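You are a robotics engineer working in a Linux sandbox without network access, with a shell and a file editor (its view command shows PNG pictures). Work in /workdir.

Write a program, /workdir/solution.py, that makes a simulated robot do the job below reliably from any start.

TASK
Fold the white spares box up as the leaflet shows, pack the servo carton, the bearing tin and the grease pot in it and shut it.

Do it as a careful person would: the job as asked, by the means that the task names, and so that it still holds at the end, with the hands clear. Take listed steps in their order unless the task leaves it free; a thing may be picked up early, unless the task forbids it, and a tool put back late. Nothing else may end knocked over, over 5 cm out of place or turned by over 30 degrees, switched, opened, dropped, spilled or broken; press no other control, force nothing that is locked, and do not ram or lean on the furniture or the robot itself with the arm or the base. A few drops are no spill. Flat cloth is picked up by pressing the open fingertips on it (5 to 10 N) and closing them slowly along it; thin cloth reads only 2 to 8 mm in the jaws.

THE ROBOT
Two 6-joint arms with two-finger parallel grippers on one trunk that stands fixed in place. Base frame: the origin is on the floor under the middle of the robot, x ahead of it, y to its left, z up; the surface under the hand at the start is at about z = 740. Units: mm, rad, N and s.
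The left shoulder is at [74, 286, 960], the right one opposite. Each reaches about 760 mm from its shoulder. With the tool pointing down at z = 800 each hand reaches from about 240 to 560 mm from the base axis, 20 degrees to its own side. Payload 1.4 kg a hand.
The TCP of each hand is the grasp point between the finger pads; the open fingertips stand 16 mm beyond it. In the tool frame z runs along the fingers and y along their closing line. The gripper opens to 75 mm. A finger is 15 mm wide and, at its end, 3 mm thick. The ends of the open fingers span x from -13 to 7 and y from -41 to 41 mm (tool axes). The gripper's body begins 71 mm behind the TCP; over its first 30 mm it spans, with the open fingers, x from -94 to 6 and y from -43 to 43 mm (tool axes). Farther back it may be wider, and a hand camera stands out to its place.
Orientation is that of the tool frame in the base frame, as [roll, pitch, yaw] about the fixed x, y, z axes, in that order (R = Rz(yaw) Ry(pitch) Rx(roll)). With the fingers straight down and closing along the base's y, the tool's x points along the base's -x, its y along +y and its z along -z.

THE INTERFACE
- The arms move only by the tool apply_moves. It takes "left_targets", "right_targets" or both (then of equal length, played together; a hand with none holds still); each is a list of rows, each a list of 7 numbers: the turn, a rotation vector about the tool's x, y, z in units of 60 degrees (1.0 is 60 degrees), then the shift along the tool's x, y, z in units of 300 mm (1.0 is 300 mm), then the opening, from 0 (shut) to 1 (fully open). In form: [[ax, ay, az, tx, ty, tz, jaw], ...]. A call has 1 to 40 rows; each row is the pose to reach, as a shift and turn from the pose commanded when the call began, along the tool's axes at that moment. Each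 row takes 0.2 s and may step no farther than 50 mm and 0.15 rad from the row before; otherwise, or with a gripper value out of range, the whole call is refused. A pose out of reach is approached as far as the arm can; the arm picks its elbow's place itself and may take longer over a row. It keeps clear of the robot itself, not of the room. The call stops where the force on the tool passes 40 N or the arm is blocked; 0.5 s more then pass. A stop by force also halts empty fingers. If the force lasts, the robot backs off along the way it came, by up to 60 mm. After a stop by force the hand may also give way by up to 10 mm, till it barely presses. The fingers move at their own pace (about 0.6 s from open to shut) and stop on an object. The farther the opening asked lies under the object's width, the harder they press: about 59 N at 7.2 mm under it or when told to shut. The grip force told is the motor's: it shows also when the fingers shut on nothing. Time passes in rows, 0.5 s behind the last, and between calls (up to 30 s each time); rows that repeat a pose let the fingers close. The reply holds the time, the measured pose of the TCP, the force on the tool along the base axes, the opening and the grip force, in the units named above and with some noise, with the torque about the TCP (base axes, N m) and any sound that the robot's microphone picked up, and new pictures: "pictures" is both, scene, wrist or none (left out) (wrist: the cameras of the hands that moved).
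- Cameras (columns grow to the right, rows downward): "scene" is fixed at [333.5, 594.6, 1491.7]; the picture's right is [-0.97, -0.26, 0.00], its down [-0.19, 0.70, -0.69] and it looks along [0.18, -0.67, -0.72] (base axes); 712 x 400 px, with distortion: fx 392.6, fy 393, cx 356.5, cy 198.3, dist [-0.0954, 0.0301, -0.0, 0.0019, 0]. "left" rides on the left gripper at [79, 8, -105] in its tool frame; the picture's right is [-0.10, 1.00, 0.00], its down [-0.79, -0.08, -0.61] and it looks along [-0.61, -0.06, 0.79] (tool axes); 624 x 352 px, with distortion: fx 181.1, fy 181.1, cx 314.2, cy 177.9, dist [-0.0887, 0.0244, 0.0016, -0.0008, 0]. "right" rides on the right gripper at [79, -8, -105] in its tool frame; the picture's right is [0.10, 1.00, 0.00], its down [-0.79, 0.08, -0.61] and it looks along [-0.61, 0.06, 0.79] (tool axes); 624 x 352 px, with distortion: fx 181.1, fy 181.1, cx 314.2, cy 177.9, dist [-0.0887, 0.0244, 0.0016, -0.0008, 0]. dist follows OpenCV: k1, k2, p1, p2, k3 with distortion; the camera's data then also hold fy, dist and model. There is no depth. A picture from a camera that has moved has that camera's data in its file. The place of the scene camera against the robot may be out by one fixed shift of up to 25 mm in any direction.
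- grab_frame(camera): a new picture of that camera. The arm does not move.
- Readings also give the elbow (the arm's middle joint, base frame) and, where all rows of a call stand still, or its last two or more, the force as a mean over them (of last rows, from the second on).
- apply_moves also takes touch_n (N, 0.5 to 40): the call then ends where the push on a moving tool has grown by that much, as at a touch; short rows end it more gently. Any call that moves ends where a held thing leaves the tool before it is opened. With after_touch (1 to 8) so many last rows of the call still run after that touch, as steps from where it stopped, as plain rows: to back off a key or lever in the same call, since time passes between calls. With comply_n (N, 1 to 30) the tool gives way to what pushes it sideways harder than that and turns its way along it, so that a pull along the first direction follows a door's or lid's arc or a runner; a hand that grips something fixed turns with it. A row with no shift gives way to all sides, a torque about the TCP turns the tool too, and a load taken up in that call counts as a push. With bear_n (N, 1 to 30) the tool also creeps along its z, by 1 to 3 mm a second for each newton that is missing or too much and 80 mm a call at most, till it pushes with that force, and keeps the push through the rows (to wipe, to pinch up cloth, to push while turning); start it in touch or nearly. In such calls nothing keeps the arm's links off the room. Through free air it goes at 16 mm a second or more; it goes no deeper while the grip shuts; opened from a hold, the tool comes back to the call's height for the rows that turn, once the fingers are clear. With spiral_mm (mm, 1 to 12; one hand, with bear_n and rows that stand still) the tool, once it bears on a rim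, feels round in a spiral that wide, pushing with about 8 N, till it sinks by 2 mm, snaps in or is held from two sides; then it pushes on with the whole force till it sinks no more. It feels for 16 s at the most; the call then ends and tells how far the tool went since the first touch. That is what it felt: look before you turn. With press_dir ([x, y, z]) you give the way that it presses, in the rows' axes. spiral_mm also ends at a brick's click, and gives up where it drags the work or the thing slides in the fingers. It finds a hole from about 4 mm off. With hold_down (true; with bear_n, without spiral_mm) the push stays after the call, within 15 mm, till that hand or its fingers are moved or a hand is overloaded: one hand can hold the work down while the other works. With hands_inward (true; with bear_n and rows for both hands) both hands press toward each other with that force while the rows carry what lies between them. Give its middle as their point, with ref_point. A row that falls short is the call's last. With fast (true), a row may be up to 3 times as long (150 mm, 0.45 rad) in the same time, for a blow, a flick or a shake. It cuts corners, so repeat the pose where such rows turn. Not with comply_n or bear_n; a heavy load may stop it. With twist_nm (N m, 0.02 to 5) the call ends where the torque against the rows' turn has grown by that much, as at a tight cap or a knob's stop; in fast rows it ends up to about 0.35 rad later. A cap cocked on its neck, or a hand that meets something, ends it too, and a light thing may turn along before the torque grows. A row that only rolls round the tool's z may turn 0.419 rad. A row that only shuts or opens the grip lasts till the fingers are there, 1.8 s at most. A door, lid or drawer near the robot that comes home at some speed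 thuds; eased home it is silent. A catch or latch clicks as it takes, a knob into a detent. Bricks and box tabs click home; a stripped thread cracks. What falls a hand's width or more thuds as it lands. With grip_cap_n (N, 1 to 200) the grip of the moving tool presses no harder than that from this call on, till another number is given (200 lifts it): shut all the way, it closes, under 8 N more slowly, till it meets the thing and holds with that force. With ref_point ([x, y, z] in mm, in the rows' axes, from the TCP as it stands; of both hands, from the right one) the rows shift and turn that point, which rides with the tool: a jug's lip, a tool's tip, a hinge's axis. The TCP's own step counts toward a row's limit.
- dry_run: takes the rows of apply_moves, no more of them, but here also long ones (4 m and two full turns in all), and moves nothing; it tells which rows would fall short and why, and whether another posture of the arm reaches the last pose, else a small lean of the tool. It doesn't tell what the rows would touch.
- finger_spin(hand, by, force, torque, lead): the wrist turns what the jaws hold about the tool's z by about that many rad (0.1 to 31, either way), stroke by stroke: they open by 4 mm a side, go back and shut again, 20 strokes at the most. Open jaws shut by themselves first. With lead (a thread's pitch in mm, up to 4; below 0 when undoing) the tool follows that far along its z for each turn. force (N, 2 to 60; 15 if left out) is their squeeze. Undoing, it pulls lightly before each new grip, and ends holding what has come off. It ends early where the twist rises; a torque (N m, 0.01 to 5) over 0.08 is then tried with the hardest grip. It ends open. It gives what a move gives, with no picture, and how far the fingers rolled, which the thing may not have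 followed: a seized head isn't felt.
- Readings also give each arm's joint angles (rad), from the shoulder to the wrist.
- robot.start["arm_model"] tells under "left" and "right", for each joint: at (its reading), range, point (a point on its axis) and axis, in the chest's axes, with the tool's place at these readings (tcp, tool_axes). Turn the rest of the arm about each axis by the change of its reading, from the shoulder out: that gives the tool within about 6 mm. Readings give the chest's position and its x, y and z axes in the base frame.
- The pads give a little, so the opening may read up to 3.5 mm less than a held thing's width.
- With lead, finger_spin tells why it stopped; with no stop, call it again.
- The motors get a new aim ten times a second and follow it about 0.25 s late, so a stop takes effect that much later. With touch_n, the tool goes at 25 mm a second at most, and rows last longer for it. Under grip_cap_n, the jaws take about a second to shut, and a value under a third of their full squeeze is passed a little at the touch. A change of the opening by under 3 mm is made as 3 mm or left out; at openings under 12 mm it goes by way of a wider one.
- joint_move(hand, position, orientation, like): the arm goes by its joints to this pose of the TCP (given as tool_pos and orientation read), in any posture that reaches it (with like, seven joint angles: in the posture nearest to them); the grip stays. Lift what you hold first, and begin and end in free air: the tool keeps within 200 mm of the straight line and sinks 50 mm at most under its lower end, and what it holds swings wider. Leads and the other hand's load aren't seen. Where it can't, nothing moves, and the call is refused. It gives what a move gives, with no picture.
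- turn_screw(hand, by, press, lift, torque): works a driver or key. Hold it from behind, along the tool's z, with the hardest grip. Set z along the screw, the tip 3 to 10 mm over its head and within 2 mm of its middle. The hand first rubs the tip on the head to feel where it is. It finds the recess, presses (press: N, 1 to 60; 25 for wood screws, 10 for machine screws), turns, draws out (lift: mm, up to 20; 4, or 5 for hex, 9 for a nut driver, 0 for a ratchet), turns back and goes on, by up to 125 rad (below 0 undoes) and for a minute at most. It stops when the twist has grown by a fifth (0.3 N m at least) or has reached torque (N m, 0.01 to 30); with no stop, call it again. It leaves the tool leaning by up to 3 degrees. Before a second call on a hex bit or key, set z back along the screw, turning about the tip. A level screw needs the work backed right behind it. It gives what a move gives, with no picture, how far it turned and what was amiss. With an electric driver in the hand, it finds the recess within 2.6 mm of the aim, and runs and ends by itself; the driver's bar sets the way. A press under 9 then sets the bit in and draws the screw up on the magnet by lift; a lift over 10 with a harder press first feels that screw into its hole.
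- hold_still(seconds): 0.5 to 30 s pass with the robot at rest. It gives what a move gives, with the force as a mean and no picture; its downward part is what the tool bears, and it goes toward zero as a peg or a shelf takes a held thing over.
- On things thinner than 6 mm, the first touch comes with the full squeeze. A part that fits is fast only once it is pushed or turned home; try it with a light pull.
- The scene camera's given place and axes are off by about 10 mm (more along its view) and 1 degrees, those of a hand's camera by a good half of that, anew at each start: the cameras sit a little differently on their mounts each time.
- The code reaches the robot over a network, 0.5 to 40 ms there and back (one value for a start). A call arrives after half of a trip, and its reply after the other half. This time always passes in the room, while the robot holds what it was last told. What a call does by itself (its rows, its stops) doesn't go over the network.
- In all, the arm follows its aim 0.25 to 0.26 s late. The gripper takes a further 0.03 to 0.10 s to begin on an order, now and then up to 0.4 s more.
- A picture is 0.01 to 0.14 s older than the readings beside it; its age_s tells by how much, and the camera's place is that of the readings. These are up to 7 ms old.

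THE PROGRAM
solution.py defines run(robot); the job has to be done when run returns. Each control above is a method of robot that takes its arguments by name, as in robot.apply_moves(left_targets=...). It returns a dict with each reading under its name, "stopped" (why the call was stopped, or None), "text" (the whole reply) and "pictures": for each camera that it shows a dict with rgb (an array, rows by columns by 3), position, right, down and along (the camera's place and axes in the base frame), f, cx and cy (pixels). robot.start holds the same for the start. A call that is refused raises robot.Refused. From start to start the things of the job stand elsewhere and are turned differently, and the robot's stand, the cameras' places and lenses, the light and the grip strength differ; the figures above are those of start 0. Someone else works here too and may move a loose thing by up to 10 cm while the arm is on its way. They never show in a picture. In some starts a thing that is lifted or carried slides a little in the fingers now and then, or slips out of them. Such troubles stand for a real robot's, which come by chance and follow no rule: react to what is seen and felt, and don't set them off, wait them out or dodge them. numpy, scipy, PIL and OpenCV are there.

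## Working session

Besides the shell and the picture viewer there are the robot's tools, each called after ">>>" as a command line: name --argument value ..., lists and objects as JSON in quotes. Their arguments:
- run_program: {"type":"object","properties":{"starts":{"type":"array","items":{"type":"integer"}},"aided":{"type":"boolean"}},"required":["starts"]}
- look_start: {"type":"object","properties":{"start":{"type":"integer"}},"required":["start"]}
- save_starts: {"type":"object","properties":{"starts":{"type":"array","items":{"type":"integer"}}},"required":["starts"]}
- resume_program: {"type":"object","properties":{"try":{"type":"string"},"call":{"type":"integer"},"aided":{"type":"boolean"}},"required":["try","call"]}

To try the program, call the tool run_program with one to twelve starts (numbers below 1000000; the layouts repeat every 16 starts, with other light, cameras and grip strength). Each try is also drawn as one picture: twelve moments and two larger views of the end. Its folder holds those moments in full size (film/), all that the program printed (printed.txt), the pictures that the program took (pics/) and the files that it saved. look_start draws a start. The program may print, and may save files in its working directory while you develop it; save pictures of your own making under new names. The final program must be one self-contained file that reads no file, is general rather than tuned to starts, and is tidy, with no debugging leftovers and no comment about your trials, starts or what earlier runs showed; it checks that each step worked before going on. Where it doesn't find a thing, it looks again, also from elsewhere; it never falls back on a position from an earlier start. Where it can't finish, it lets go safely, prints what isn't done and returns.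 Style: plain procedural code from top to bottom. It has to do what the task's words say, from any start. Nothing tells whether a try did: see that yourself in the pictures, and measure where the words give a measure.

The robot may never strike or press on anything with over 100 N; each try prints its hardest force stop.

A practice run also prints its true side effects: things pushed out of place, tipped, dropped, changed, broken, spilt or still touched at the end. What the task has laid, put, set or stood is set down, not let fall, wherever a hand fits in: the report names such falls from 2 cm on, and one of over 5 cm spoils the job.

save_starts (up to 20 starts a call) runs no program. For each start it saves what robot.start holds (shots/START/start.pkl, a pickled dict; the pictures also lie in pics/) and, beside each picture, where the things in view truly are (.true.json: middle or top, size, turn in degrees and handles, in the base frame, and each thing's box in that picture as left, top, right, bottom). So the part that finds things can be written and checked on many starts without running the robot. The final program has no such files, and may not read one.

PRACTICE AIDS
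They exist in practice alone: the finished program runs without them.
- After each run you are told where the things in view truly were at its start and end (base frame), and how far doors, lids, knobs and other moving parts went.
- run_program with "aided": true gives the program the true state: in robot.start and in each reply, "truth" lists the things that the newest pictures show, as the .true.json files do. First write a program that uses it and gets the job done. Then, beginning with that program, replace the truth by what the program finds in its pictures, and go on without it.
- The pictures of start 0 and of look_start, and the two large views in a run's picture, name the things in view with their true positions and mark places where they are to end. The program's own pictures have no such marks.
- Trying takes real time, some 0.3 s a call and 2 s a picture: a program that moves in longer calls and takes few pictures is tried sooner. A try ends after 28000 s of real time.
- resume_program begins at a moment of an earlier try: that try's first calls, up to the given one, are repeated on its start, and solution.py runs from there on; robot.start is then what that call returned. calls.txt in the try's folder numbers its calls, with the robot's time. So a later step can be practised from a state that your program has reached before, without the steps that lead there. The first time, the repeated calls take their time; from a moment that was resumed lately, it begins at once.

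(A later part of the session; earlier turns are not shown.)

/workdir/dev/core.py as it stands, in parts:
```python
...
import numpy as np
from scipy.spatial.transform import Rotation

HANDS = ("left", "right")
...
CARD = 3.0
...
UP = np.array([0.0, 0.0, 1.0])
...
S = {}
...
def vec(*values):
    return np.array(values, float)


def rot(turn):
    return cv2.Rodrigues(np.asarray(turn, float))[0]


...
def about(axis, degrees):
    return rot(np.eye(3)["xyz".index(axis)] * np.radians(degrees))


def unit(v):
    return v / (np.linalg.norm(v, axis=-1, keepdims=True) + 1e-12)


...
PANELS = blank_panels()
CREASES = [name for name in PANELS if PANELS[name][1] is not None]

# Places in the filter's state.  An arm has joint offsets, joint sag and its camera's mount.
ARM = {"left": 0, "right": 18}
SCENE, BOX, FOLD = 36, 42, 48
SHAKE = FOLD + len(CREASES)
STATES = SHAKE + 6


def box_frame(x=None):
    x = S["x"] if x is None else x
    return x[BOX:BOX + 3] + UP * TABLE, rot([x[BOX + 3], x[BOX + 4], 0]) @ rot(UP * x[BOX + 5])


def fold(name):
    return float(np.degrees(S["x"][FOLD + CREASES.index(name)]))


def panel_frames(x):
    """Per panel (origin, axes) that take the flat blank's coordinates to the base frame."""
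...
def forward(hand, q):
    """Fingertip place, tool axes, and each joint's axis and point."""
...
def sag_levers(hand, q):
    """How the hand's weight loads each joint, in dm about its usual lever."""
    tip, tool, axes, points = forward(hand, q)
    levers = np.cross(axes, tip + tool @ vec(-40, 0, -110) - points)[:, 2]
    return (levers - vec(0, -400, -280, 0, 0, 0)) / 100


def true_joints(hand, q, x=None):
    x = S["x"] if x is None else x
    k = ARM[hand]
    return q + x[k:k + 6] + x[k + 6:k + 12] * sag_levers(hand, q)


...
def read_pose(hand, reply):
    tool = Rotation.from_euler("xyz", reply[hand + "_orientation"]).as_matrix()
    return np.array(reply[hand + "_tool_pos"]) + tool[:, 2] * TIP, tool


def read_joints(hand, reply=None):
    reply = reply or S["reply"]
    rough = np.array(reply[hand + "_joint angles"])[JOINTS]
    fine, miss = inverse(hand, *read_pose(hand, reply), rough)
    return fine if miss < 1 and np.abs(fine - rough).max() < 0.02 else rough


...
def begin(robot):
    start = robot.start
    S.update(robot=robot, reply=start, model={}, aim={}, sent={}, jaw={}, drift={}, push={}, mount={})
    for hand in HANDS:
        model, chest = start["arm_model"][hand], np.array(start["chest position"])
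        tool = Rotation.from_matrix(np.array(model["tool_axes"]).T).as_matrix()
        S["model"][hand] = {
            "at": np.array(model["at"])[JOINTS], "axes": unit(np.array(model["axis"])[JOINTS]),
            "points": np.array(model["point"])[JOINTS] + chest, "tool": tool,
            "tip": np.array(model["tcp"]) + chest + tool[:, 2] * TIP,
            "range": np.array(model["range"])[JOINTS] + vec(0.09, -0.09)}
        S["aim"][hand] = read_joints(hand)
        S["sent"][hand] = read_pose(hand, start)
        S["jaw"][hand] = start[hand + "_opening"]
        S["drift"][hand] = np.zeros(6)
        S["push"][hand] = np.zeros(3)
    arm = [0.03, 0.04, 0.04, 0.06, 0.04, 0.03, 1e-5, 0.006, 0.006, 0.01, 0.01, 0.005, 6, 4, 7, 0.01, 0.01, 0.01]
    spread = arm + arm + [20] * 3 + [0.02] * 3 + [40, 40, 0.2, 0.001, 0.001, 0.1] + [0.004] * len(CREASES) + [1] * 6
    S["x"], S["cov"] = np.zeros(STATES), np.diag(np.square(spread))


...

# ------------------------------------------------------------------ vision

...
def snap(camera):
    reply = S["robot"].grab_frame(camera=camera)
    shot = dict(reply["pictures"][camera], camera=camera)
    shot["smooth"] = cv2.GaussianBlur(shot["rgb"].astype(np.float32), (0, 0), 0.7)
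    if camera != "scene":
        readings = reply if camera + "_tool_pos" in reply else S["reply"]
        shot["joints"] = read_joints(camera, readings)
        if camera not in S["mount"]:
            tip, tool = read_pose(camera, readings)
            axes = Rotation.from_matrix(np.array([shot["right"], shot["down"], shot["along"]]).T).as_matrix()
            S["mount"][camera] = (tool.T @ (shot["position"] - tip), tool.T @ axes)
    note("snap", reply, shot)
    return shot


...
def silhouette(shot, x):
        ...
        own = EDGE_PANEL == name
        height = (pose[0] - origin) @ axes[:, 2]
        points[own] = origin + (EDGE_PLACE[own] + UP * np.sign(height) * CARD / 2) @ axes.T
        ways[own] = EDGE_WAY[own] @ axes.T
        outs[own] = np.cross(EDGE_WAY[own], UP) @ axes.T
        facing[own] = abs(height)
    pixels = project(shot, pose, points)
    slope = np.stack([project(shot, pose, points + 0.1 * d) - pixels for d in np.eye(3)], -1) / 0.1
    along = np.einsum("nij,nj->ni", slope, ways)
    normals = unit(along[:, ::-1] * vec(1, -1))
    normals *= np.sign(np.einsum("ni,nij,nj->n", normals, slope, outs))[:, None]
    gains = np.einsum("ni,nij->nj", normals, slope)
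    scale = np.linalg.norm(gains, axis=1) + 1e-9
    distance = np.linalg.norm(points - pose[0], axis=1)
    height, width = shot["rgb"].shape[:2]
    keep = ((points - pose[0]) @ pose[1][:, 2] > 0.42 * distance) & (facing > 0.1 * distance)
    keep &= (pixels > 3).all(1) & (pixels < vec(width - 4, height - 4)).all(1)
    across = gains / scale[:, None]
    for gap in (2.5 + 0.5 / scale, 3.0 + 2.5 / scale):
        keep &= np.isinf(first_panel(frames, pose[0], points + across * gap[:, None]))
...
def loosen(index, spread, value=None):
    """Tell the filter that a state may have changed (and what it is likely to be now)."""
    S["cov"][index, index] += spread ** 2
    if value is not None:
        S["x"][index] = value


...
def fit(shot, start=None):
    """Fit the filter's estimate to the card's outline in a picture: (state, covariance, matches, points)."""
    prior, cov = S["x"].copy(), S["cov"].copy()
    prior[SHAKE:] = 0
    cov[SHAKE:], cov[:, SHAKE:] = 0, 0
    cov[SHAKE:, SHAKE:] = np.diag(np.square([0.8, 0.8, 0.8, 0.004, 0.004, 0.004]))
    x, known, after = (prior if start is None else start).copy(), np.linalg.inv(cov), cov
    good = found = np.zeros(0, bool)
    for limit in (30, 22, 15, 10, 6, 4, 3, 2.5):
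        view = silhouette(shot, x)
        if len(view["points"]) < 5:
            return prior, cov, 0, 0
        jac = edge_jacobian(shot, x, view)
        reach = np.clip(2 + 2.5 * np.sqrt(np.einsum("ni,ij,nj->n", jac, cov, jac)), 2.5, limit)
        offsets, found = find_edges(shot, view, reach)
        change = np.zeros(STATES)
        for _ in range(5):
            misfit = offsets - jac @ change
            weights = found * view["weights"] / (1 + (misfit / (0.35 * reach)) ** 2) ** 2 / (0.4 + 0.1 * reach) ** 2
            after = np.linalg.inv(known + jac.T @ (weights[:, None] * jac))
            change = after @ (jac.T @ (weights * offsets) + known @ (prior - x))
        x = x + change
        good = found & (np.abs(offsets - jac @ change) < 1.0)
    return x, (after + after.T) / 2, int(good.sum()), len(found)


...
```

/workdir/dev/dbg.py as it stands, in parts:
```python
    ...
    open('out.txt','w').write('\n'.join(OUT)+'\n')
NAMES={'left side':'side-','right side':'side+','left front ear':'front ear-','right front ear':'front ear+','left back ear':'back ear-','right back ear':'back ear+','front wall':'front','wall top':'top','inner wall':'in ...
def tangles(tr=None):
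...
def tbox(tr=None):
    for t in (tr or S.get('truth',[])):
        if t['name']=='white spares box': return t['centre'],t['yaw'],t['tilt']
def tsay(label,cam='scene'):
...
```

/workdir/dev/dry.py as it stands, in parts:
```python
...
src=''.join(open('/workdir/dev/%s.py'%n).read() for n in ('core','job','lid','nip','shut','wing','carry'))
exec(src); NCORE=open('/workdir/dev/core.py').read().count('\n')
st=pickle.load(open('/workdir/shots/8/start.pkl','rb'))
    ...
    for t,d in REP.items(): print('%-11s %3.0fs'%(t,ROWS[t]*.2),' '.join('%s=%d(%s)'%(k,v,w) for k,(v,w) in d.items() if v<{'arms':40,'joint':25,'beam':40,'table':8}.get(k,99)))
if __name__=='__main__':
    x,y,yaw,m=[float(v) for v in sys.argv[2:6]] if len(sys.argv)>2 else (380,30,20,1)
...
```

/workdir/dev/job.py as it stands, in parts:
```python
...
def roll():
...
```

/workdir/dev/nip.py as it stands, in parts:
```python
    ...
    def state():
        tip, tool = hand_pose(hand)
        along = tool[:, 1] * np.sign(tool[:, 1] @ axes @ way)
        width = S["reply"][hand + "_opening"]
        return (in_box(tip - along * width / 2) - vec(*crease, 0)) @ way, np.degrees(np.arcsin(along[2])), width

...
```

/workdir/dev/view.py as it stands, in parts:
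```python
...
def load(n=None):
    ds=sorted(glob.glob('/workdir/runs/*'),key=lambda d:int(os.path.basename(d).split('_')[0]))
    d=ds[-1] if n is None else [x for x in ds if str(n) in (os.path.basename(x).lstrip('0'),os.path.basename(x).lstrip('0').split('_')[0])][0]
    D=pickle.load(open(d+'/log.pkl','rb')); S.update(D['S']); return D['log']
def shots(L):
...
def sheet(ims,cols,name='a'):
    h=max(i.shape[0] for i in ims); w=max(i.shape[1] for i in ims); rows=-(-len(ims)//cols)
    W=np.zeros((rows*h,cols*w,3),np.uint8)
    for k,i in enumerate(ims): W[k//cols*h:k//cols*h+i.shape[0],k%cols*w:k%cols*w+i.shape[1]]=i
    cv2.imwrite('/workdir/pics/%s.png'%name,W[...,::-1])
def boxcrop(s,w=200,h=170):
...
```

View /workdir/pics/a.png

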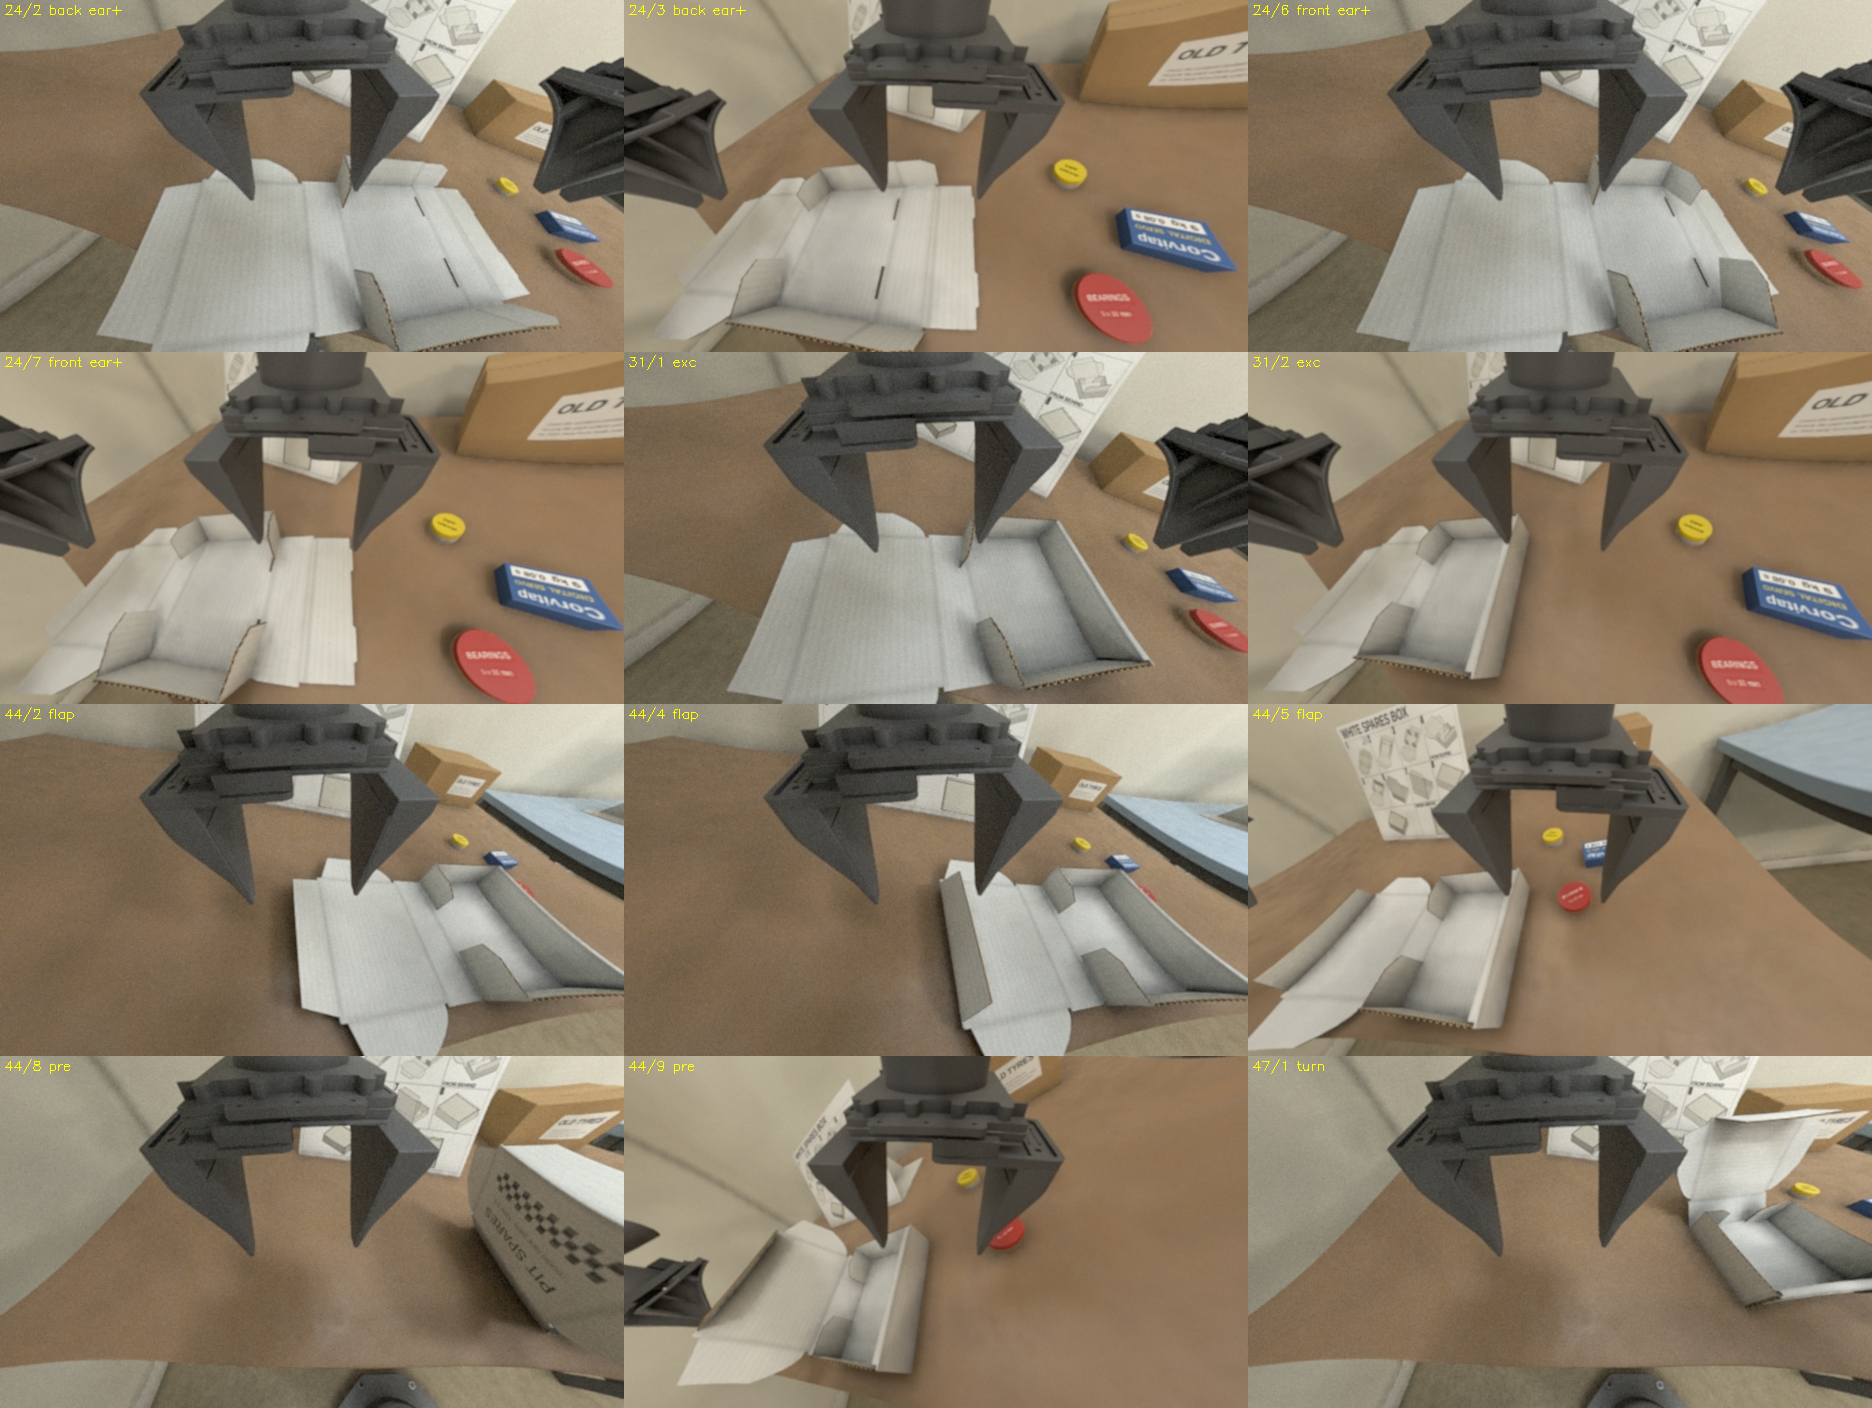

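```bash
mkdir -p /workdir/src && cd /workdir/src && python - <<'E'
s=open('/workdir/dev/core.py').read()
a,b=s.split('# ------------------------------------------------------------------ vision')
a=a.replace('''SHAKE = FOLD + len(CREASES)
STATES = SHAKE + 6
''','''SHAKE = {"left": FOLD + len(CREASES), "right": FOLD + len(CREASES) + 6}
STATES = SHAKE["right"] + 6
PLACE = [BOX, BOX + 1, BOX + 5]
''').replace("+ [0.004] * len(CREASES) + [1] * 6","+ [0.004] * len(CREASES) + [1] * 12")
a=a.replace("# Places in the filter's state.  An arm has joint offsets, joint sag and its camera's mount.","# Places in the filter's state.  An arm has joint offsets, joint sag, its camera's mount and a fresh error per picture.")
open('a_core.py','w').write(a.rstrip('\n')+'\n')
E
cat > b_vision.py <<'E'


# ------------------------------------------------------------------ cameras

def camera_pose(shot, x):
    """Place and axes (columns: right, down, along) of a picture's camera, with its errors applied."""
    camera = shot["camera"]
    if camera == "scene":
        place = shot["position"] + x[SCENE:SCENE + 3]
        axes = rot(x[SCENE + 3:SCENE + 6]) @ np.array([shot["right"], shot["down"], shot["along"]]).T
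        return place, axes
    k, j = ARM[camera] + 12, SHAKE[camera]
    tip, tool = forward(camera, true_joints(camera, shot["joints"][camera], x))[:2]
    tip, tool = tip + x[j:j + 3], rot(x[j + 3:j + 6]) @ tool
    place, axes = S["mount"][camera]
    return tip + tool @ (place + x[k:k + 3]), tool @ rot(x[k + 3:k + 6]) @ axes


def project(shot, pose, points):
    local = (points - pose[0]) @ pose[1]
    depth = np.maximum(local[..., 2], 1.0)
    u, v = local[..., 0] / depth, local[..., 1] / depth
    k1, k2, p1, p2, k3 = shot.get("dist", np.zeros(5))
    r = np.minimum(u * u + v * v, 9.0)
    gain = 1 + r * (k1 + r * (k2 + r * k3))
    return np.stack([shot["f"] * (u * gain + 2 * p1 * u * v + p2 * (r + 2 * u * u)) + shot["cx"],
                     shot.get("fy", shot["f"]) * (v * gain + p1 * (r + 2 * v * v) + 2 * p2 * u * v) + shot["cy"]], -1)


def in_front(pose, points):
    return unit(points - pose[0]) @ pose[1][:, 2] > 0.42


def sample(image, pixels, border=cv2.BORDER_REPLICATE):
    pixels = pixels.astype(np.float32)
    return cv2.remap(image, pixels[..., 0], pixels[..., 1], cv2.INTER_LINEAR, borderMode=border)


def corners(xs, ys, zs):
    return np.array([(x, y, z) for x in xs for y in ys for z in zs], float)


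def arm_parts(hand, q, jaw):
    """Convex pieces of an arm, each as its corners."""
    tip, tool, _, joints = forward(hand, true_joints(hand, q))
    parts = [corners((-94, 8), (-52, 52), (-78, -120)), corners((-76, -12), (-32, 32), (-120, -215)),
             corners((-20, 105), (-22, 22), (-125, -165))]
    for side in (-1, 1):
        parts.append(np.vstack([corners((back, 7), side * (jaw / 2 + vec(0, thick)), (-height,))
                                for height, back, thick in ((0, -5, 2), (10, -13, 3), (75, -94, 24), (87, -94, 24))]))
    cube = corners(*[(-42, 42)] * 3)
    links = [np.vstack([joints[i] + cube, joints[i + 1] + cube]) for i in (1, 2, 3)]
    return [tip + part @ tool.T for part in parts] + links


def robot_mask(shot):
    """Nonzero where a picture shows the arms."""
    mask, pose = np.zeros(shot["rgb"].shape[:2], np.uint8), camera_pose(shot, S["x"])
    for hand in HANDS:
        for part in arm_parts(hand, shot["joints"][hand], shot["jaws"][hand])[::1]:
            cloud = np.vstack([(f * part[:, None] + (1 - f) * part).reshape(-1, 3) for f in (0.25, 0.5)])
            cloud = cloud[in_front(pose, cloud) & (np.linalg.norm(cloud - pose[0], axis=1) > 62)]
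            if len(cloud) > 2:
                cv2.fillConvexPoly(mask, cv2.convexHull(project(shot, pose, cloud).astype(np.int32)), 1)
    return cv2.dilate(mask, np.ones((7, 7)))


def develop(shot):
    shot["smooth"] = cv2.GaussianBlur(shot["rgb"].astype(np.float32), (0, 0), 0.7)
    shot["level"] = np.log(shot["smooth"] @ vec(0, 0.35, 0.65).astype(np.float32) + 15)
    shot["robot"] = robot_mask(shot)
    return shot


def snap(camera):
    reply = S["robot"].grab_frame(camera=camera)
    readings = reply if "left_tool_pos" in reply else S["reply"]
    shot = dict(reply["pictures"][camera], camera=camera, joints={hand: read_joints(hand, readings) for hand in HANDS},
                jaws={hand: readings[hand + "_opening"] for hand in HANDS})
    if camera != "scene" and camera not in S["mount"]:
        tip, tool = read_pose(camera, readings)
        axes = Rotation.from_matrix(np.array([shot["right"], shot["down"], shot["along"]]).T).as_matrix()
        S["mount"][camera] = (tool.T @ (shot["position"] - tip), tool.T @ axes)
    note("snap", reply, shot)
    return develop(shot)


# ------------------------------------------------- following the card's edges

def edge_points(spacing=5.0):
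    """Points along every panel's edges: panel, place, way along the edge, and the crease it lies on (or -1)."""
    found = []
    for index, (name, (parent, _, _, outline)) in enumerate(PANELS.items()):
        joined = {other: other for other in PANELS if PANELS[other][0] == name} | ({parent: name} if parent else {})
        for a, b in zip(outline, np.roll(outline, -1, 0)):
            length = np.linalg.norm(b - a)
            count = int((length - 4) / spacing)
            for i in range(count):
                place = a + (b - a) * (2 + (i + 0.5) / count * (length - 4)) / length
                on = [crease for other, crease in joined.items()
                      if cv2.pointPolygonTest(PANELS[other][3].astype(np.float32), tuple(place), True) > -0.5]
                if not on or on[0] in CREASES:
                    found.append((index, vec(*place, 0), vec(*(b - a) / length, 0), CREASES.index(on[0]) if on else -1))
    return [np.array(column) for column in zip(*found)]


def panel_borders():
    """Per panel, lines (a, b, c) with a x + b y + c > 0 inside it."""
    borders = np.tile(vec(0, 0, 1), (len(PANELS), 6, 1))
    for lines, (_, _, _, outline) in zip(borders, PANELS.values()):
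        inward = unit(np.roll(outline, -1, 0) - outline)[:, ::-1] * vec(-1, 1)
        lines[:len(outline)] = np.c_[inward, -(inward * outline).sum(1)]
    return borders


def lineage(name):
    """The creases that carry a panel."""
    return [] if name == "floor" else [name] * (name in CREASES) + lineage(PANELS[name][0])


EDGE_PANEL, EDGE_PLACE, EDGE_WAY, EDGE_CREASE = edge_points()
BORDERS = panel_borders()
CARRIES = np.array([[crease in lineage(name) for name in PANELS] for crease in CREASES])


def card_gap(origins, axes, eye, points):
    """Along each ray from the eye through a point: how far beyond the point the first card lies."""
    start, rays = np.einsum("pi,pij->pj", eye - origins, axes)[:, None], (points - eye) @ axes
    share = -start[..., 2] / np.where(np.abs(rays[..., 2]) < 1e-9, 1e-9, rays[..., 2])
    hits = start + share[..., None] * rays + UP
    inside = (hits @ BORDERS.transpose(0, 2, 1) > -0.5).all(2) & (share > 0)
    return (np.where(inside, share, 9).min(0) - 1) * np.linalg.norm(points - eye, axis=1)


def outline(shot, x, panels=True, pose=None):
    """The card's edges as a camera should see them (of all panels, or of those that are marked)."""
    frames, pose = panel_frames(x), pose or camera_pose(shot, x)
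    origins, axes = (np.array(column) for column in zip(*frames.values()))
    cut = EDGE_CREASE < 0
    chosen = np.flatnonzero((cut | (np.abs(x[FOLD + EDGE_CREASE]) > 0.6)) & (np.ones(len(PANELS), bool) & panels)[EDGE_PANEL])
    panel, cut, turn = EDGE_PANEL[chosen], cut[chosen], axes[EDGE_PANEL[chosen]]
    height = np.einsum("ni,ni->n", pose[0] - origins[panel], turn[..., 2])
    points = origins[panel] + np.einsum("nij,nj->ni", turn, EDGE_PLACE[chosen] + np.outer(np.sign(height), UP * CARD / 2))
    ways = np.einsum("nij,nj->ni", turn, EDGE_WAY[chosen])
    outs = np.cross(ways, turn[..., 2])
    pixels = project(shot, pose, points)
    slope = np.stack([project(shot, pose, points + 0.1 * d) - pixels for d in np.eye(3)], -1) / 0.1
    along = np.einsum("nij,nj->ni", slope, ways)
    normals = unit(along[:, ::-1] * vec(1, -1))
    normals *= np.where(np.einsum("ni,nij,nj->n", normals, slope, outs) < 0, -1, 1)[:, None]
    gains = np.einsum("ni,nij->nj", normals, slope)
    rows, columns = shot["level"].shape
    keep = in_front(pose, points) & (pixels > 3).all(1) & (pixels < vec(columns - 4, rows - 4)).all(1)
    keep &= sample(shot["robot"], pixels[None])[0] == 0
    keep &= card_gap(origins, axes, pose[0], points) > -3
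    rim = np.einsum("ni,ni->n", unit(pose[0] - points), outs) > 0.25
    flat = (turn[:, 2, 2] > 0.7) & (height > 0) & (card_gap(origins, axes, pose[0], points + 4 * outs) > 500)
    view = {"panels": panel, "points": points, "pixels": pixels, "normals": normals, "gains": gains,
            "falls": cut & (rim | flat), "weights": np.minimum(1.0, np.linalg.norm(along, axis=1) * 1.25) * np.where(cut, 1, 0.3)}
    return {key: value[keep] for key, value in view.items()} | {"frames": frames, "pose": pose}


def edge_jacobian(shot, x, view):
    """How far each edge point moves across its edge (px) for a change of each state."""
    points, gains, camera = view["points"], view["gains"], shot["camera"]
    jac = np.zeros((len(points), STATES))

    def turning(pivot):
        return np.cross(points - pivot, gains)

    jac[:, BOX:BOX + 3], jac[:, BOX + 3:BOX + 6] = gains, turning(box_frame(x)[0])
    for i, name in enumerate(CREASES):
        parent, point, way, _ = PANELS[name]
        origin, axes = view["frames"][parent]
        hinge = axes @ vec(way[1], -way[0], 0)
        jac[:, FOLD + i] = turning(origin + axes @ vec(*point, 0)) @ hinge * CARRIES[i, view["panels"]]
    eye = view["pose"][0]
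    if camera == "scene":
        jac[:, SCENE:SCENE + 3], jac[:, SCENE + 3:SCENE + 6] = -gains, -turning(eye)
    else:
        k, j, q = ARM[camera], SHAKE[camera], shot["joints"][camera]
        tip, tool, axes, pivots = forward(camera, true_joints(camera, q, x))
        jac[:, k:k + 6] = -np.stack([turning(pivot) @ axis for axis, pivot in zip(axes, pivots)], 1)
        jac[:, k + 6:k + 12] = jac[:, k:k + 6] * sag_levers(camera, q)
        jac[:, k + 12:k + 15], jac[:, k + 15:k + 18] = -gains @ tool, -turning(eye) @ tool
        jac[:, j:j + 3], jac[:, j + 3:j + 6] = -gains, -turning(tip)
    return jac


def edge_peaks(shot, view, reach):
    """Per edge point, at half-pixel steps across it: the fall in brightness, and how sure an edge lies there."""
    if not len(view["points"]):
        return np.zeros((2, 0, 4 * reach + 1))
    normals = view["normals"][:, None]
    line = view["pixels"][:, None] + np.arange(-reach - 1, reach + 1.1, 0.5)[:, None] * normals
    levels = np.array([sample(shot["level"], line + aside * normals[..., ::-1] * vec(1, -1)) for aside in (-2, 0, 2)])
    falls = levels[..., :-4] - levels[..., 4:]
    fall = falls.mean(0)
    fall = np.where(view["falls"][:, None], fall, np.abs(fall))
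    peaks = (fall >= np.roll(fall, 1, 1)) & (fall > np.roll(fall, -1, 1))
    return fall, peaks * np.clip((fall - falls.std(0) - 0.03) / 0.12, 0, 1)


def evidence(shot, view, reach, blur):
    """Per edge point and offset: positive near a lone edge, negative where there is none."""
    margin = int(4 * blur)
    peaks = edge_peaks(shot, view, reach + margin)[1]
    near = np.minimum(gaussian_filter1d(peaks, 2 * blur, 1) * 5 * blur, 1)
    around = np.minimum(gaussian_filter1d(near, 6 * blur, 1), 1)
    return ((near - 0.6 * around - 0.12) * view["weights"][:, None])[:, 2 * margin:-2 * margin]


def search(shots, x, cov, panels):
    """Sample the loose states for the place at which most edges of these panels match: (state, score)."""
    free = PLACE + [FOLD + i for i in range(len(CREASES)) if cov[FOLD + i, FOLD + i] > 0.03 ** 2 and panels[CARRIES[i]].any()]
    spread = np.minimum(np.sqrt(np.diag(cov))[free], [20, 20] + [0.14] * (len(free) - 2))
    x, chance, centre, width, score = x.copy(), np.random.default_rng(1), x[free], 1.3 * spread, 0.0
    for blur in (3.5, 2.5, 1.8, 1.2):
        views = [outline(shot, x, panels) for shot in shots]
        table = np.vstack([evidence(shot, view, 40, blur) for shot, view in zip(shots, views)]).astype(np.float32)
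        jac = np.vstack([edge_jacobian(shot, x, view)[:, free] for shot, view in zip(shots, views)]).astype(np.float32)
        tries = chance.normal(size=(2500, len(free))) * width
        for _ in range(2):
            steps = np.clip(80.5 + 2 * tries.astype(np.float32) @ jac.T, 0, 160).astype(np.int32)
            scores = table[np.arange(len(table)), steps].sum(1) - (((x[free] + tries - centre) / spread) ** 2).sum(1)
            order = np.argsort(-scores)[:40]
            best, score, elite = tries[order[0]], scores[order[0]], tries[order]
            width = 0.5 * elite.std(0) + 0.04 * spread
            tries = np.vstack([elite, np.repeat(elite, 20, 0) + chance.normal(size=(800, len(free))) * width])
        x[free] += best
        width = np.maximum(2 * width, 0.25 * spread)
    return x, score


def scan(shots, x, name, spread):
    """Swing one panel through its likely angles and keep the one at which its edges match best."""
    i = CREASES.index(name)
    poses, masked = [camera_pose(shot, x) for shot in shots], []
    for shot, pose in zip(shots, poses):
        taken, others = np.zeros_like(shot["robot"]), outline(shot, x, ~CARRIES[i], pose)
        for pixel in others["pixels"][edge_peaks(shot, others, 2)[1].max(1, initial=0) > 0.4]:
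            cv2.circle(taken, np.round(pixel).astype(int), 2, 1, -1)
        masked.append(dict(shot, robot=shot["robot"] | taken))
    centre, x, scores = S["x"][FOLD + i], x.copy(), []
    angles = np.arange(max(centre - 3 * spread, 0), min(centre + 3 * spread, 2.3), 0.035)
    for x[FOLD + i] in angles:
        scores.append(sum(evidence(shot, outline(shot, x, CARRIES[i], pose), 0, 1.3).sum() for shot, pose in zip(masked, poses)))
    scores = np.array(scores) - 0.5 * ((angles - centre) / spread) ** 2
    x[FOLD + i] = angles[np.argmax(scores)]
    return x, scores.max()


def refine(shots, x, prior, cov, limits):
    """The filter's update, begun at a state near the truth: (state, covariance, matched points, points)."""
    known = np.linalg.inv(cov)
    for limit in limits:
        views = [outline(shot, x) for shot in shots]
        jac = np.vstack([edge_jacobian(shot, x, view) for shot, view in zip(shots, views)])
        fall, peaks = (np.vstack(part) for part in zip(*[edge_peaks(shot, view, limit + 1) for shot, view in zip(shots, views)]))
        reach = np.clip(2 + 2.5 * np.sqrt(np.einsum("ni,ij,nj->n", jac, cov, jac)), 2.5, limit)
        offsets, rows = np.arange(-limit - 1, limit + 1.1, 0.5), np.arange(len(jac))
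        score = peaks * (1 + np.clip(fall, 0, 1)) * (1 - 0.4 * (offsets / reach[:, None]) ** 2) * (np.abs(offsets) <= reach[:, None])
        best = np.argmax(score[:, 1:-1], 1) + 1
        before, peak, after = (fall[rows, best + i] for i in (-1, 0, 1))
        offsets = offsets[best] + np.clip(0.25 * (before - after) / np.minimum(before - 2 * peak + after, -1e-6), -0.25, 0.25)
        sure = peaks[rows, best] * (score[rows, best] > 0.2) * np.concatenate([view["weights"] for view in views])
        change = np.zeros(STATES)
        for _ in range(5):
            weights = sure / (1 + ((offsets - jac @ change) / (0.35 * reach)) ** 2) ** 2 / (0.5 + 0.1 * reach) ** 2
            after = np.linalg.inv(known + jac.T @ (weights[:, None] * jac))
            change = after @ (jac.T @ (weights * offsets) + known @ (prior - x))
        x = x + change
    good = (sure > 0) & (np.abs(offsets - jac @ change) < 1.0)
    return x, (after + after.T) / 2, int(good.sum()), len(good)


def belief():
    """The filter's estimate, with new errors for the next pictures."""
    x, cov, first = S["x"].copy(), S["cov"].copy(), SHAKE["left"]
    x[first:], cov[first:], cov[:, first:] = 0, 0, 0
    cov[first:, first:] = np.diag(np.square([0.8, 0.8, 0.8, 0.004, 0.004, 0.004] * 2))
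    return x, cov


def fit(shots, place=None):
    """Find the box and its loose folds in pictures: (state, covariance, matched points, points)."""
    prior, cov = belief()
    x, spreads = prior.copy(), np.sqrt(np.diag(cov))[FOLD:FOLD + len(CREASES)]
    if place is not None:
        x[PLACE] = place
    loose = spreads > np.radians(9)
    x = search(shots, x, cov, ~CARRIES[loose].any(0))[0]
    for _ in range(1 + (loose.sum() > 1)):
        for i in np.flatnonzero(loose):
            x = scan(shots, x, CREASES[i], spreads[i])[0]
    return refine(shots, x, np.where(np.isin(np.arange(STATES), FOLD + np.flatnonzero(loose)), x, prior), cov, (5, 4, 3, 3))


def loosen(index, spread, value=None):
    """Tell the filter that a state may have changed (and what it is likely to be now)."""
    S["cov"][index, index] += spread ** 2
    if value is not None:
        S["x"][index] = value


def loosen_box(shift, degrees):
    for index, spread in zip(PLACE, (shift, shift, np.radians(degrees))):
        loosen(index, spread)


def expect(name, degrees, spread):
    loosen(FOLD + CREASES.index(name), np.radians(spread), np.radians(degrees))
E
sed -i 's/^from scipy.spatial.transform import Rotation/from scipy.ndimage import gaussian_filter1d\nfrom scipy.spatial.transform import Rotation/' a_core.py
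cat > /workdir/dev/v2.py <<'E'
# loads src/*.py into this namespace + helpers for logged runs
import sys,pickle,glob,os,time
import numpy as np,cv2
np.set_printoptions(precision=1,suppress=True,linewidth=170)
for _f in sorted(glob.glob('/workdir/src/[a-y]_*.py')): exec(compile(open(_f).read(),_f,'exec'))
note=lambda *a,**k:None
NAMES={'left side':'side-','right side':'side+','left front ear':'front ear-','right front ear':'front ear+','left back ear':'back ear-','right back ear':'back ear+','front wall':'front','wall top':'top','inner wall':'inner','back wall':'back','lid':'lid','lid flap':'flap','left lid wing':'wing-','right lid wing':'wing+'}
def tangles(tr): return {NAMES[t['name'][17:]]:t['now'] for t in tr or [] if 'now' in t and t['name'][17:] in NAMES}
def tbox(tr):
    for t in tr or []:
        if t['name']=='white spares box': return t['centre'],t['yaw'],t['tilt']
def rundir(n=None):
    ds=sorted(glob.glob('/workdir/runs/*'),key=lambda d:int(os.path.basename(d).split('_')[0]))
    return ds[-1] if n in(None,'-') else [x for x in ds if str(n) in (os.path.basename(x).lstrip('0'),os.path.basename(x).lstrip('0').split('_')[0])][0]
def pad(x):
    if x.shape[0]==STATES: return x.copy()
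    if x.ndim==1: return np.r_[x,np.zeros(6)]
    c=np.eye(STATES); c[:-6,:-6]=x; return c
def load(n=None):
    D=pickle.load(open(rundir(n)+'/log.pkl','rb')); S.update(D['S']); S['x']=pad(S['x']); S['cov']=pad(S['cov']); return D['log']
def shots(L):
    out=[]; last=None; ang={}
    for i,e in enumerate(L):
        if 'reply' in e and 'left_tool_pos' in e['reply']: last=e['reply']
        if 'reply' in e: ang.update(tangles(e['reply'].get('truth')))
        if e['kind']=='snap':
            s=dict(e['shot']); s.update(i=i,k=len(out),tag=e['tag'],x0=pad(e['x']),cov0=pad(e['cov']),truth=e['reply'].get('truth'),ang=dict(ang))
            if 'jaws' not in s: s['joints']={h:read_joints(h,last) for h in HANDS}; s['jaws']={h:last[h+'_opening'] for h in HANDS}
            s['x1']=None
            for f in L[i+1:i+5]:
                if f['kind']=='fit': s['x1']=pad(f['x']); break
                if f['kind']!='snap': break
            out.append(s)
    return out
def dev(s):
    if 'level' not in s: S['x']=s['x0'].copy(); develop(s)
    return s
def draw(s,x=None,z=1,crop=None,gamma=.75,mask=False):
    dev(s); im=(255*(s['rgb']/255.)**gamma).astype(np.uint8)
    if mask: im[cv2.morphologyEx(s['robot'],cv2.MORPH_GRADIENT,np.ones((2,2)))>0]=(0,128,255)
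    im=cv2.resize(im,None,fx=z,fy=z,interpolation=cv2.INTER_CUBIC if z>1 else cv2.INTER_AREA)
    if x is not None:
        v=outline(s,x)
        for p,g in zip(v['pixels'],edge_peaks(s,v,1)[1].max(1,initial=0)>.2): cv2.circle(im,tuple(np.round(((p+.5)*z-.5)*16).astype(int)),12,(0,200,0) if g else (255,0,0),-1,shift=4)
    if crop is not None: im=im[int(crop[1]*z):int(crop[3]*z),int(crop[0]*z):int(crop[2]*z)].copy()
    if s['camera']!='scene': im=im[::-1,::-1].copy()
    cv2.putText(im,'%s %s'%(s.get('k',''),s['tag'] or ''),(4,14),0,.45,(255,255,0),1)
    return im
def sheet(ims,cols,name='a'):
    h=max(i.shape[0] for i in ims); w=max(i.shape[1] for i in ims); rows=-(-len(ims)//cols)
    W=np.zeros((rows*h,cols*w,3),np.uint8)
    for k,i in enumerate(ims): W[k//cols*h:k//cols*h+i.shape[0],k%cols*w:k%cols*w+i.shape[1]]=i
    cv2.imwrite('/workdir/pics/%s.png'%name,W[...,::-1])
def boxcrop(s,w=200,h=170):
    c=project(s,camera_pose(s,s['x0']),box_frame(s['x0'])[0]+[0,0,40]); u=int(np.clip(c[0]-w/2,0,712-w)); v=int(np.clip(c[1]-h/2,0,400-h)); return (u,v,u+w,v+h)
def pic(s,x=None,z=1,mask=False):
    return draw(s,x,2*z,boxcrop(s,312,176),mask=mask) if s['camera']=='scene' else draw(s,x,z,mask=mask)
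if __name__=='__main__':
    L=load(sys.argv[1]); SS=shots(L)
    if len(sys.argv)==2:
        t=None
        for s in SS: print(('| %s: '%s['tag'] if s['tag']!=t else '')+'%d%s'%(s['k'],s['camera'][0]),end=' '); t=s['tag']
        print(); sys.exit()
    sel=[s for part in sys.argv[2].split(',') for s in (eval('SS[%s]'%part) if ':' in part else [SS[int(part)]])]
    opt=sys.argv[3] if len(sys.argv)>3 else ''
    if 's' in opt: sel=[s for s in sel if s['camera']=='scene']
    if 'w' in opt: sel=[s for s in sel if s['camera']!='scene']
    z=1.5 if 'b' in opt else .75
    sheet([pic(s,(s['x1'] if s['x1'] is not None else s['x0']) if 'o' in opt else None,z,'m' in opt) for s in sel],min(len(sel),2 if 'b' in opt else 3))
E
cat > /workdir/dev/t1.py <<'E'
from v2 import *
def truex(s,group):
    x=s['x0'].copy(); ang={}
    for g in group: ang.update(g['ang'])
    for k,v in ang.items(): x[FOLD+CREASES.index(k)]=np.radians(v)
    b=[tbox(g['truth']) for g in group if tbox(g['truth'])][0]
    p=vec(60,0,0)+about('z',2)@(vec(*b[0][:2],0)-vec(60,0,0))+vec(2,4,0)
    x[PLACE]=p[0],p[1],np.radians(b[1]+2); return x
rng=np.random.default_rng(0); ims=[]
for r,ks,wide in ((24,(2,3),('back ear+','back ear-')),(24,(6,7),('front ear+','front ear-')),(31,(1,2,3),('top',)),(44,(1,2),('flap',)),(44,(3,4,5),('flap',)),(44,(7,8,9),('back','lid')),(47,(0,1,2),('back','lid'))):
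    SS=shots(load(r)); G=[dev(SS[k]) for k in ks]; xt=truex(G[0],G)
    for trial in range(4):
        S['x']=xt.copy(); S['cov']=G[0]['cov0'].copy()
        S['x'][PLACE]+=rng.normal(size=3)*(12,12,.08); loosen_box(14,5)
        for c in CREASES:
            if c in wide: expect(c,fold(c)+rng.normal()*12,20)
            elif fold(c)>20: expect(c,fold(c)+rng.normal()*2,2)
        t=time.time(); x,cov,m,n=fit(G); d=x-xt
        print(r,ks,'%d/%d %.1fs'%(m,n,time.time()-t),d[PLACE]*(1,1,57.3),{c:round(np.degrees(d[FOLD+i])) for i,c in enumerate(CREASES) if c in wide or abs(d[FOLD+i])>.06})
    ims+=[pic(g,x,1,True) for g in G][-3:]
sheet(ims[2:14],3)
E
cd /workdir/dev; python t1.py
```

```text
24 (2, 3) 510/800 1.4s [-0.8 -0.4 -0.1] {'back ear-': -1, 'back ear+': -2}
24 (2, 3) 517/802 1.6s [-0.7 -0.5 -0.1] {'back ear-': -1, 'back ear+': -2}
24 (2, 3) 511/801 1.5s [-0.8 -0.4 -0.1] {'back ear-': -1, 'back ear+': -2}
24 (2, 3) 514/801 1.5s [-0.7 -0.5 -0.1] {'back ear-': -1, 'back ear+': -2}
24 (6, 7) 532/813 1.5s [ 0.3 -0.1 -0.2] {'front ear-': 1, 'front ear+': -1}
24 (6, 7) 534/812 1.3s [ 0.3 -0.1 -0.2] {'front ear-': 1, 'front ear+': -1}
24 (6, 7) 532/812 1.2s [ 0.3 -0.1 -0.2] {'front ear-': 1, 'front ear+': -1}
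24 (6, 7) 538/814 1.2s [ 0.4 -0.1 -0.2] {'front ear-': 1, 'front ear+': -1}
31 (1, 2, 3) 701/1139 0.8s [ 0.1 -0.   0.1] {'top': -6, 'front ear+': 6}
31 (1, 2, 3) 699/1141 0.8s [0.3 0.  0.1] {'top': -3, 'front ear+': 4}
31 (1, 2, 3) 695/1133 0.9s [ 0.2 -0.   0.1] {'top': -8}
31 (1, 2, 3) 687/1126 1.0s [0.2 0.2 0.1] {'top': -7}
44 (1, 2) 379/565 0.6s [0.8 3.1 0.9] {'flap': -1, 'front ear-': 6}
44 (1, 2) 373/546 0.6s [1.2 3.3 0.9] {'inner': -5, 'flap': 0, 'back ear-': -12}
44 (1, 2) 392/551 0.6s [1.  3.5 0.9] {'flap': 0, 'front ear-': -4}
44 (1, 2) 390/541 0.5s [1.2 3.4 0.9] {'top': -5, 'flap': 0, 'front ear-': -5}
44 (3, 4, 5) 711/1256 1.0s [-0.1  0.1  0.8] {'flap': 0, 'front ear-': 7}
44 (3, 4, 5) 723/1221 1.0s [-0.5 -1.   0.8] {'top': -5, 'flap': 0, 'front ear-': -3}
44 (3, 4, 5) 721/1237 1.1s [-0.6 -1.   0.8] {'flap': 0, 'front ear-': -4, 'front ear+': -4}
44 (3, 4, 5) 729/1218 1.0s [-0.4 -0.7  0.8] {'top': -5, 'inner': -4, 'flap': 0, 'front ear-': 4, 'front ear+': -4}
44 (7, 8, 9) 505/912 2.3s [ 1.7 -1.2 -0.6] {'inner': -4, 'back': -4, 'lid': 8, 'flap': -4, 'back ear-': -4, 'front ear+': -5}
44 (7, 8, 9) 495/912 1.8s [ 1.9 -1.  -0.6] {'top': -4, 'inner': -4, 'back': -4, 'lid': 8, 'flap': -4}
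44 (7, 8, 9) 487/897 2.3s [ 1.4 -2.5 -0.5] {'back': -4, 'lid': 3, 'front ear+': 4}
44 (7, 8, 9) 539/978 2.0s [-0.  -2.4 -0.4] {'back': 10, 'lid': -16, 'flap': -4, 'back ear-': -7, 'front ear+': -4}
47 (0, 1, 2) 559/1001 2.6s [ 0.1  1.4 -0. ] {'top': 4, 'back': 2, 'lid': -3, 'front ear-': -4}
47 (0, 1, 2) 481/979 2.4s [-1.6  4.2  0. ] {'back': 5, 'lid': -7}
47 (0, 1, 2) 490/1001 2.6s [-1.5  4.  -0.1] {'back': 5, 'lid': -7}
47 (0, 1, 2) 588/1014 2.5s [-0.4  1.9 -0.1] {'back': 2, 'lid': -3}
```

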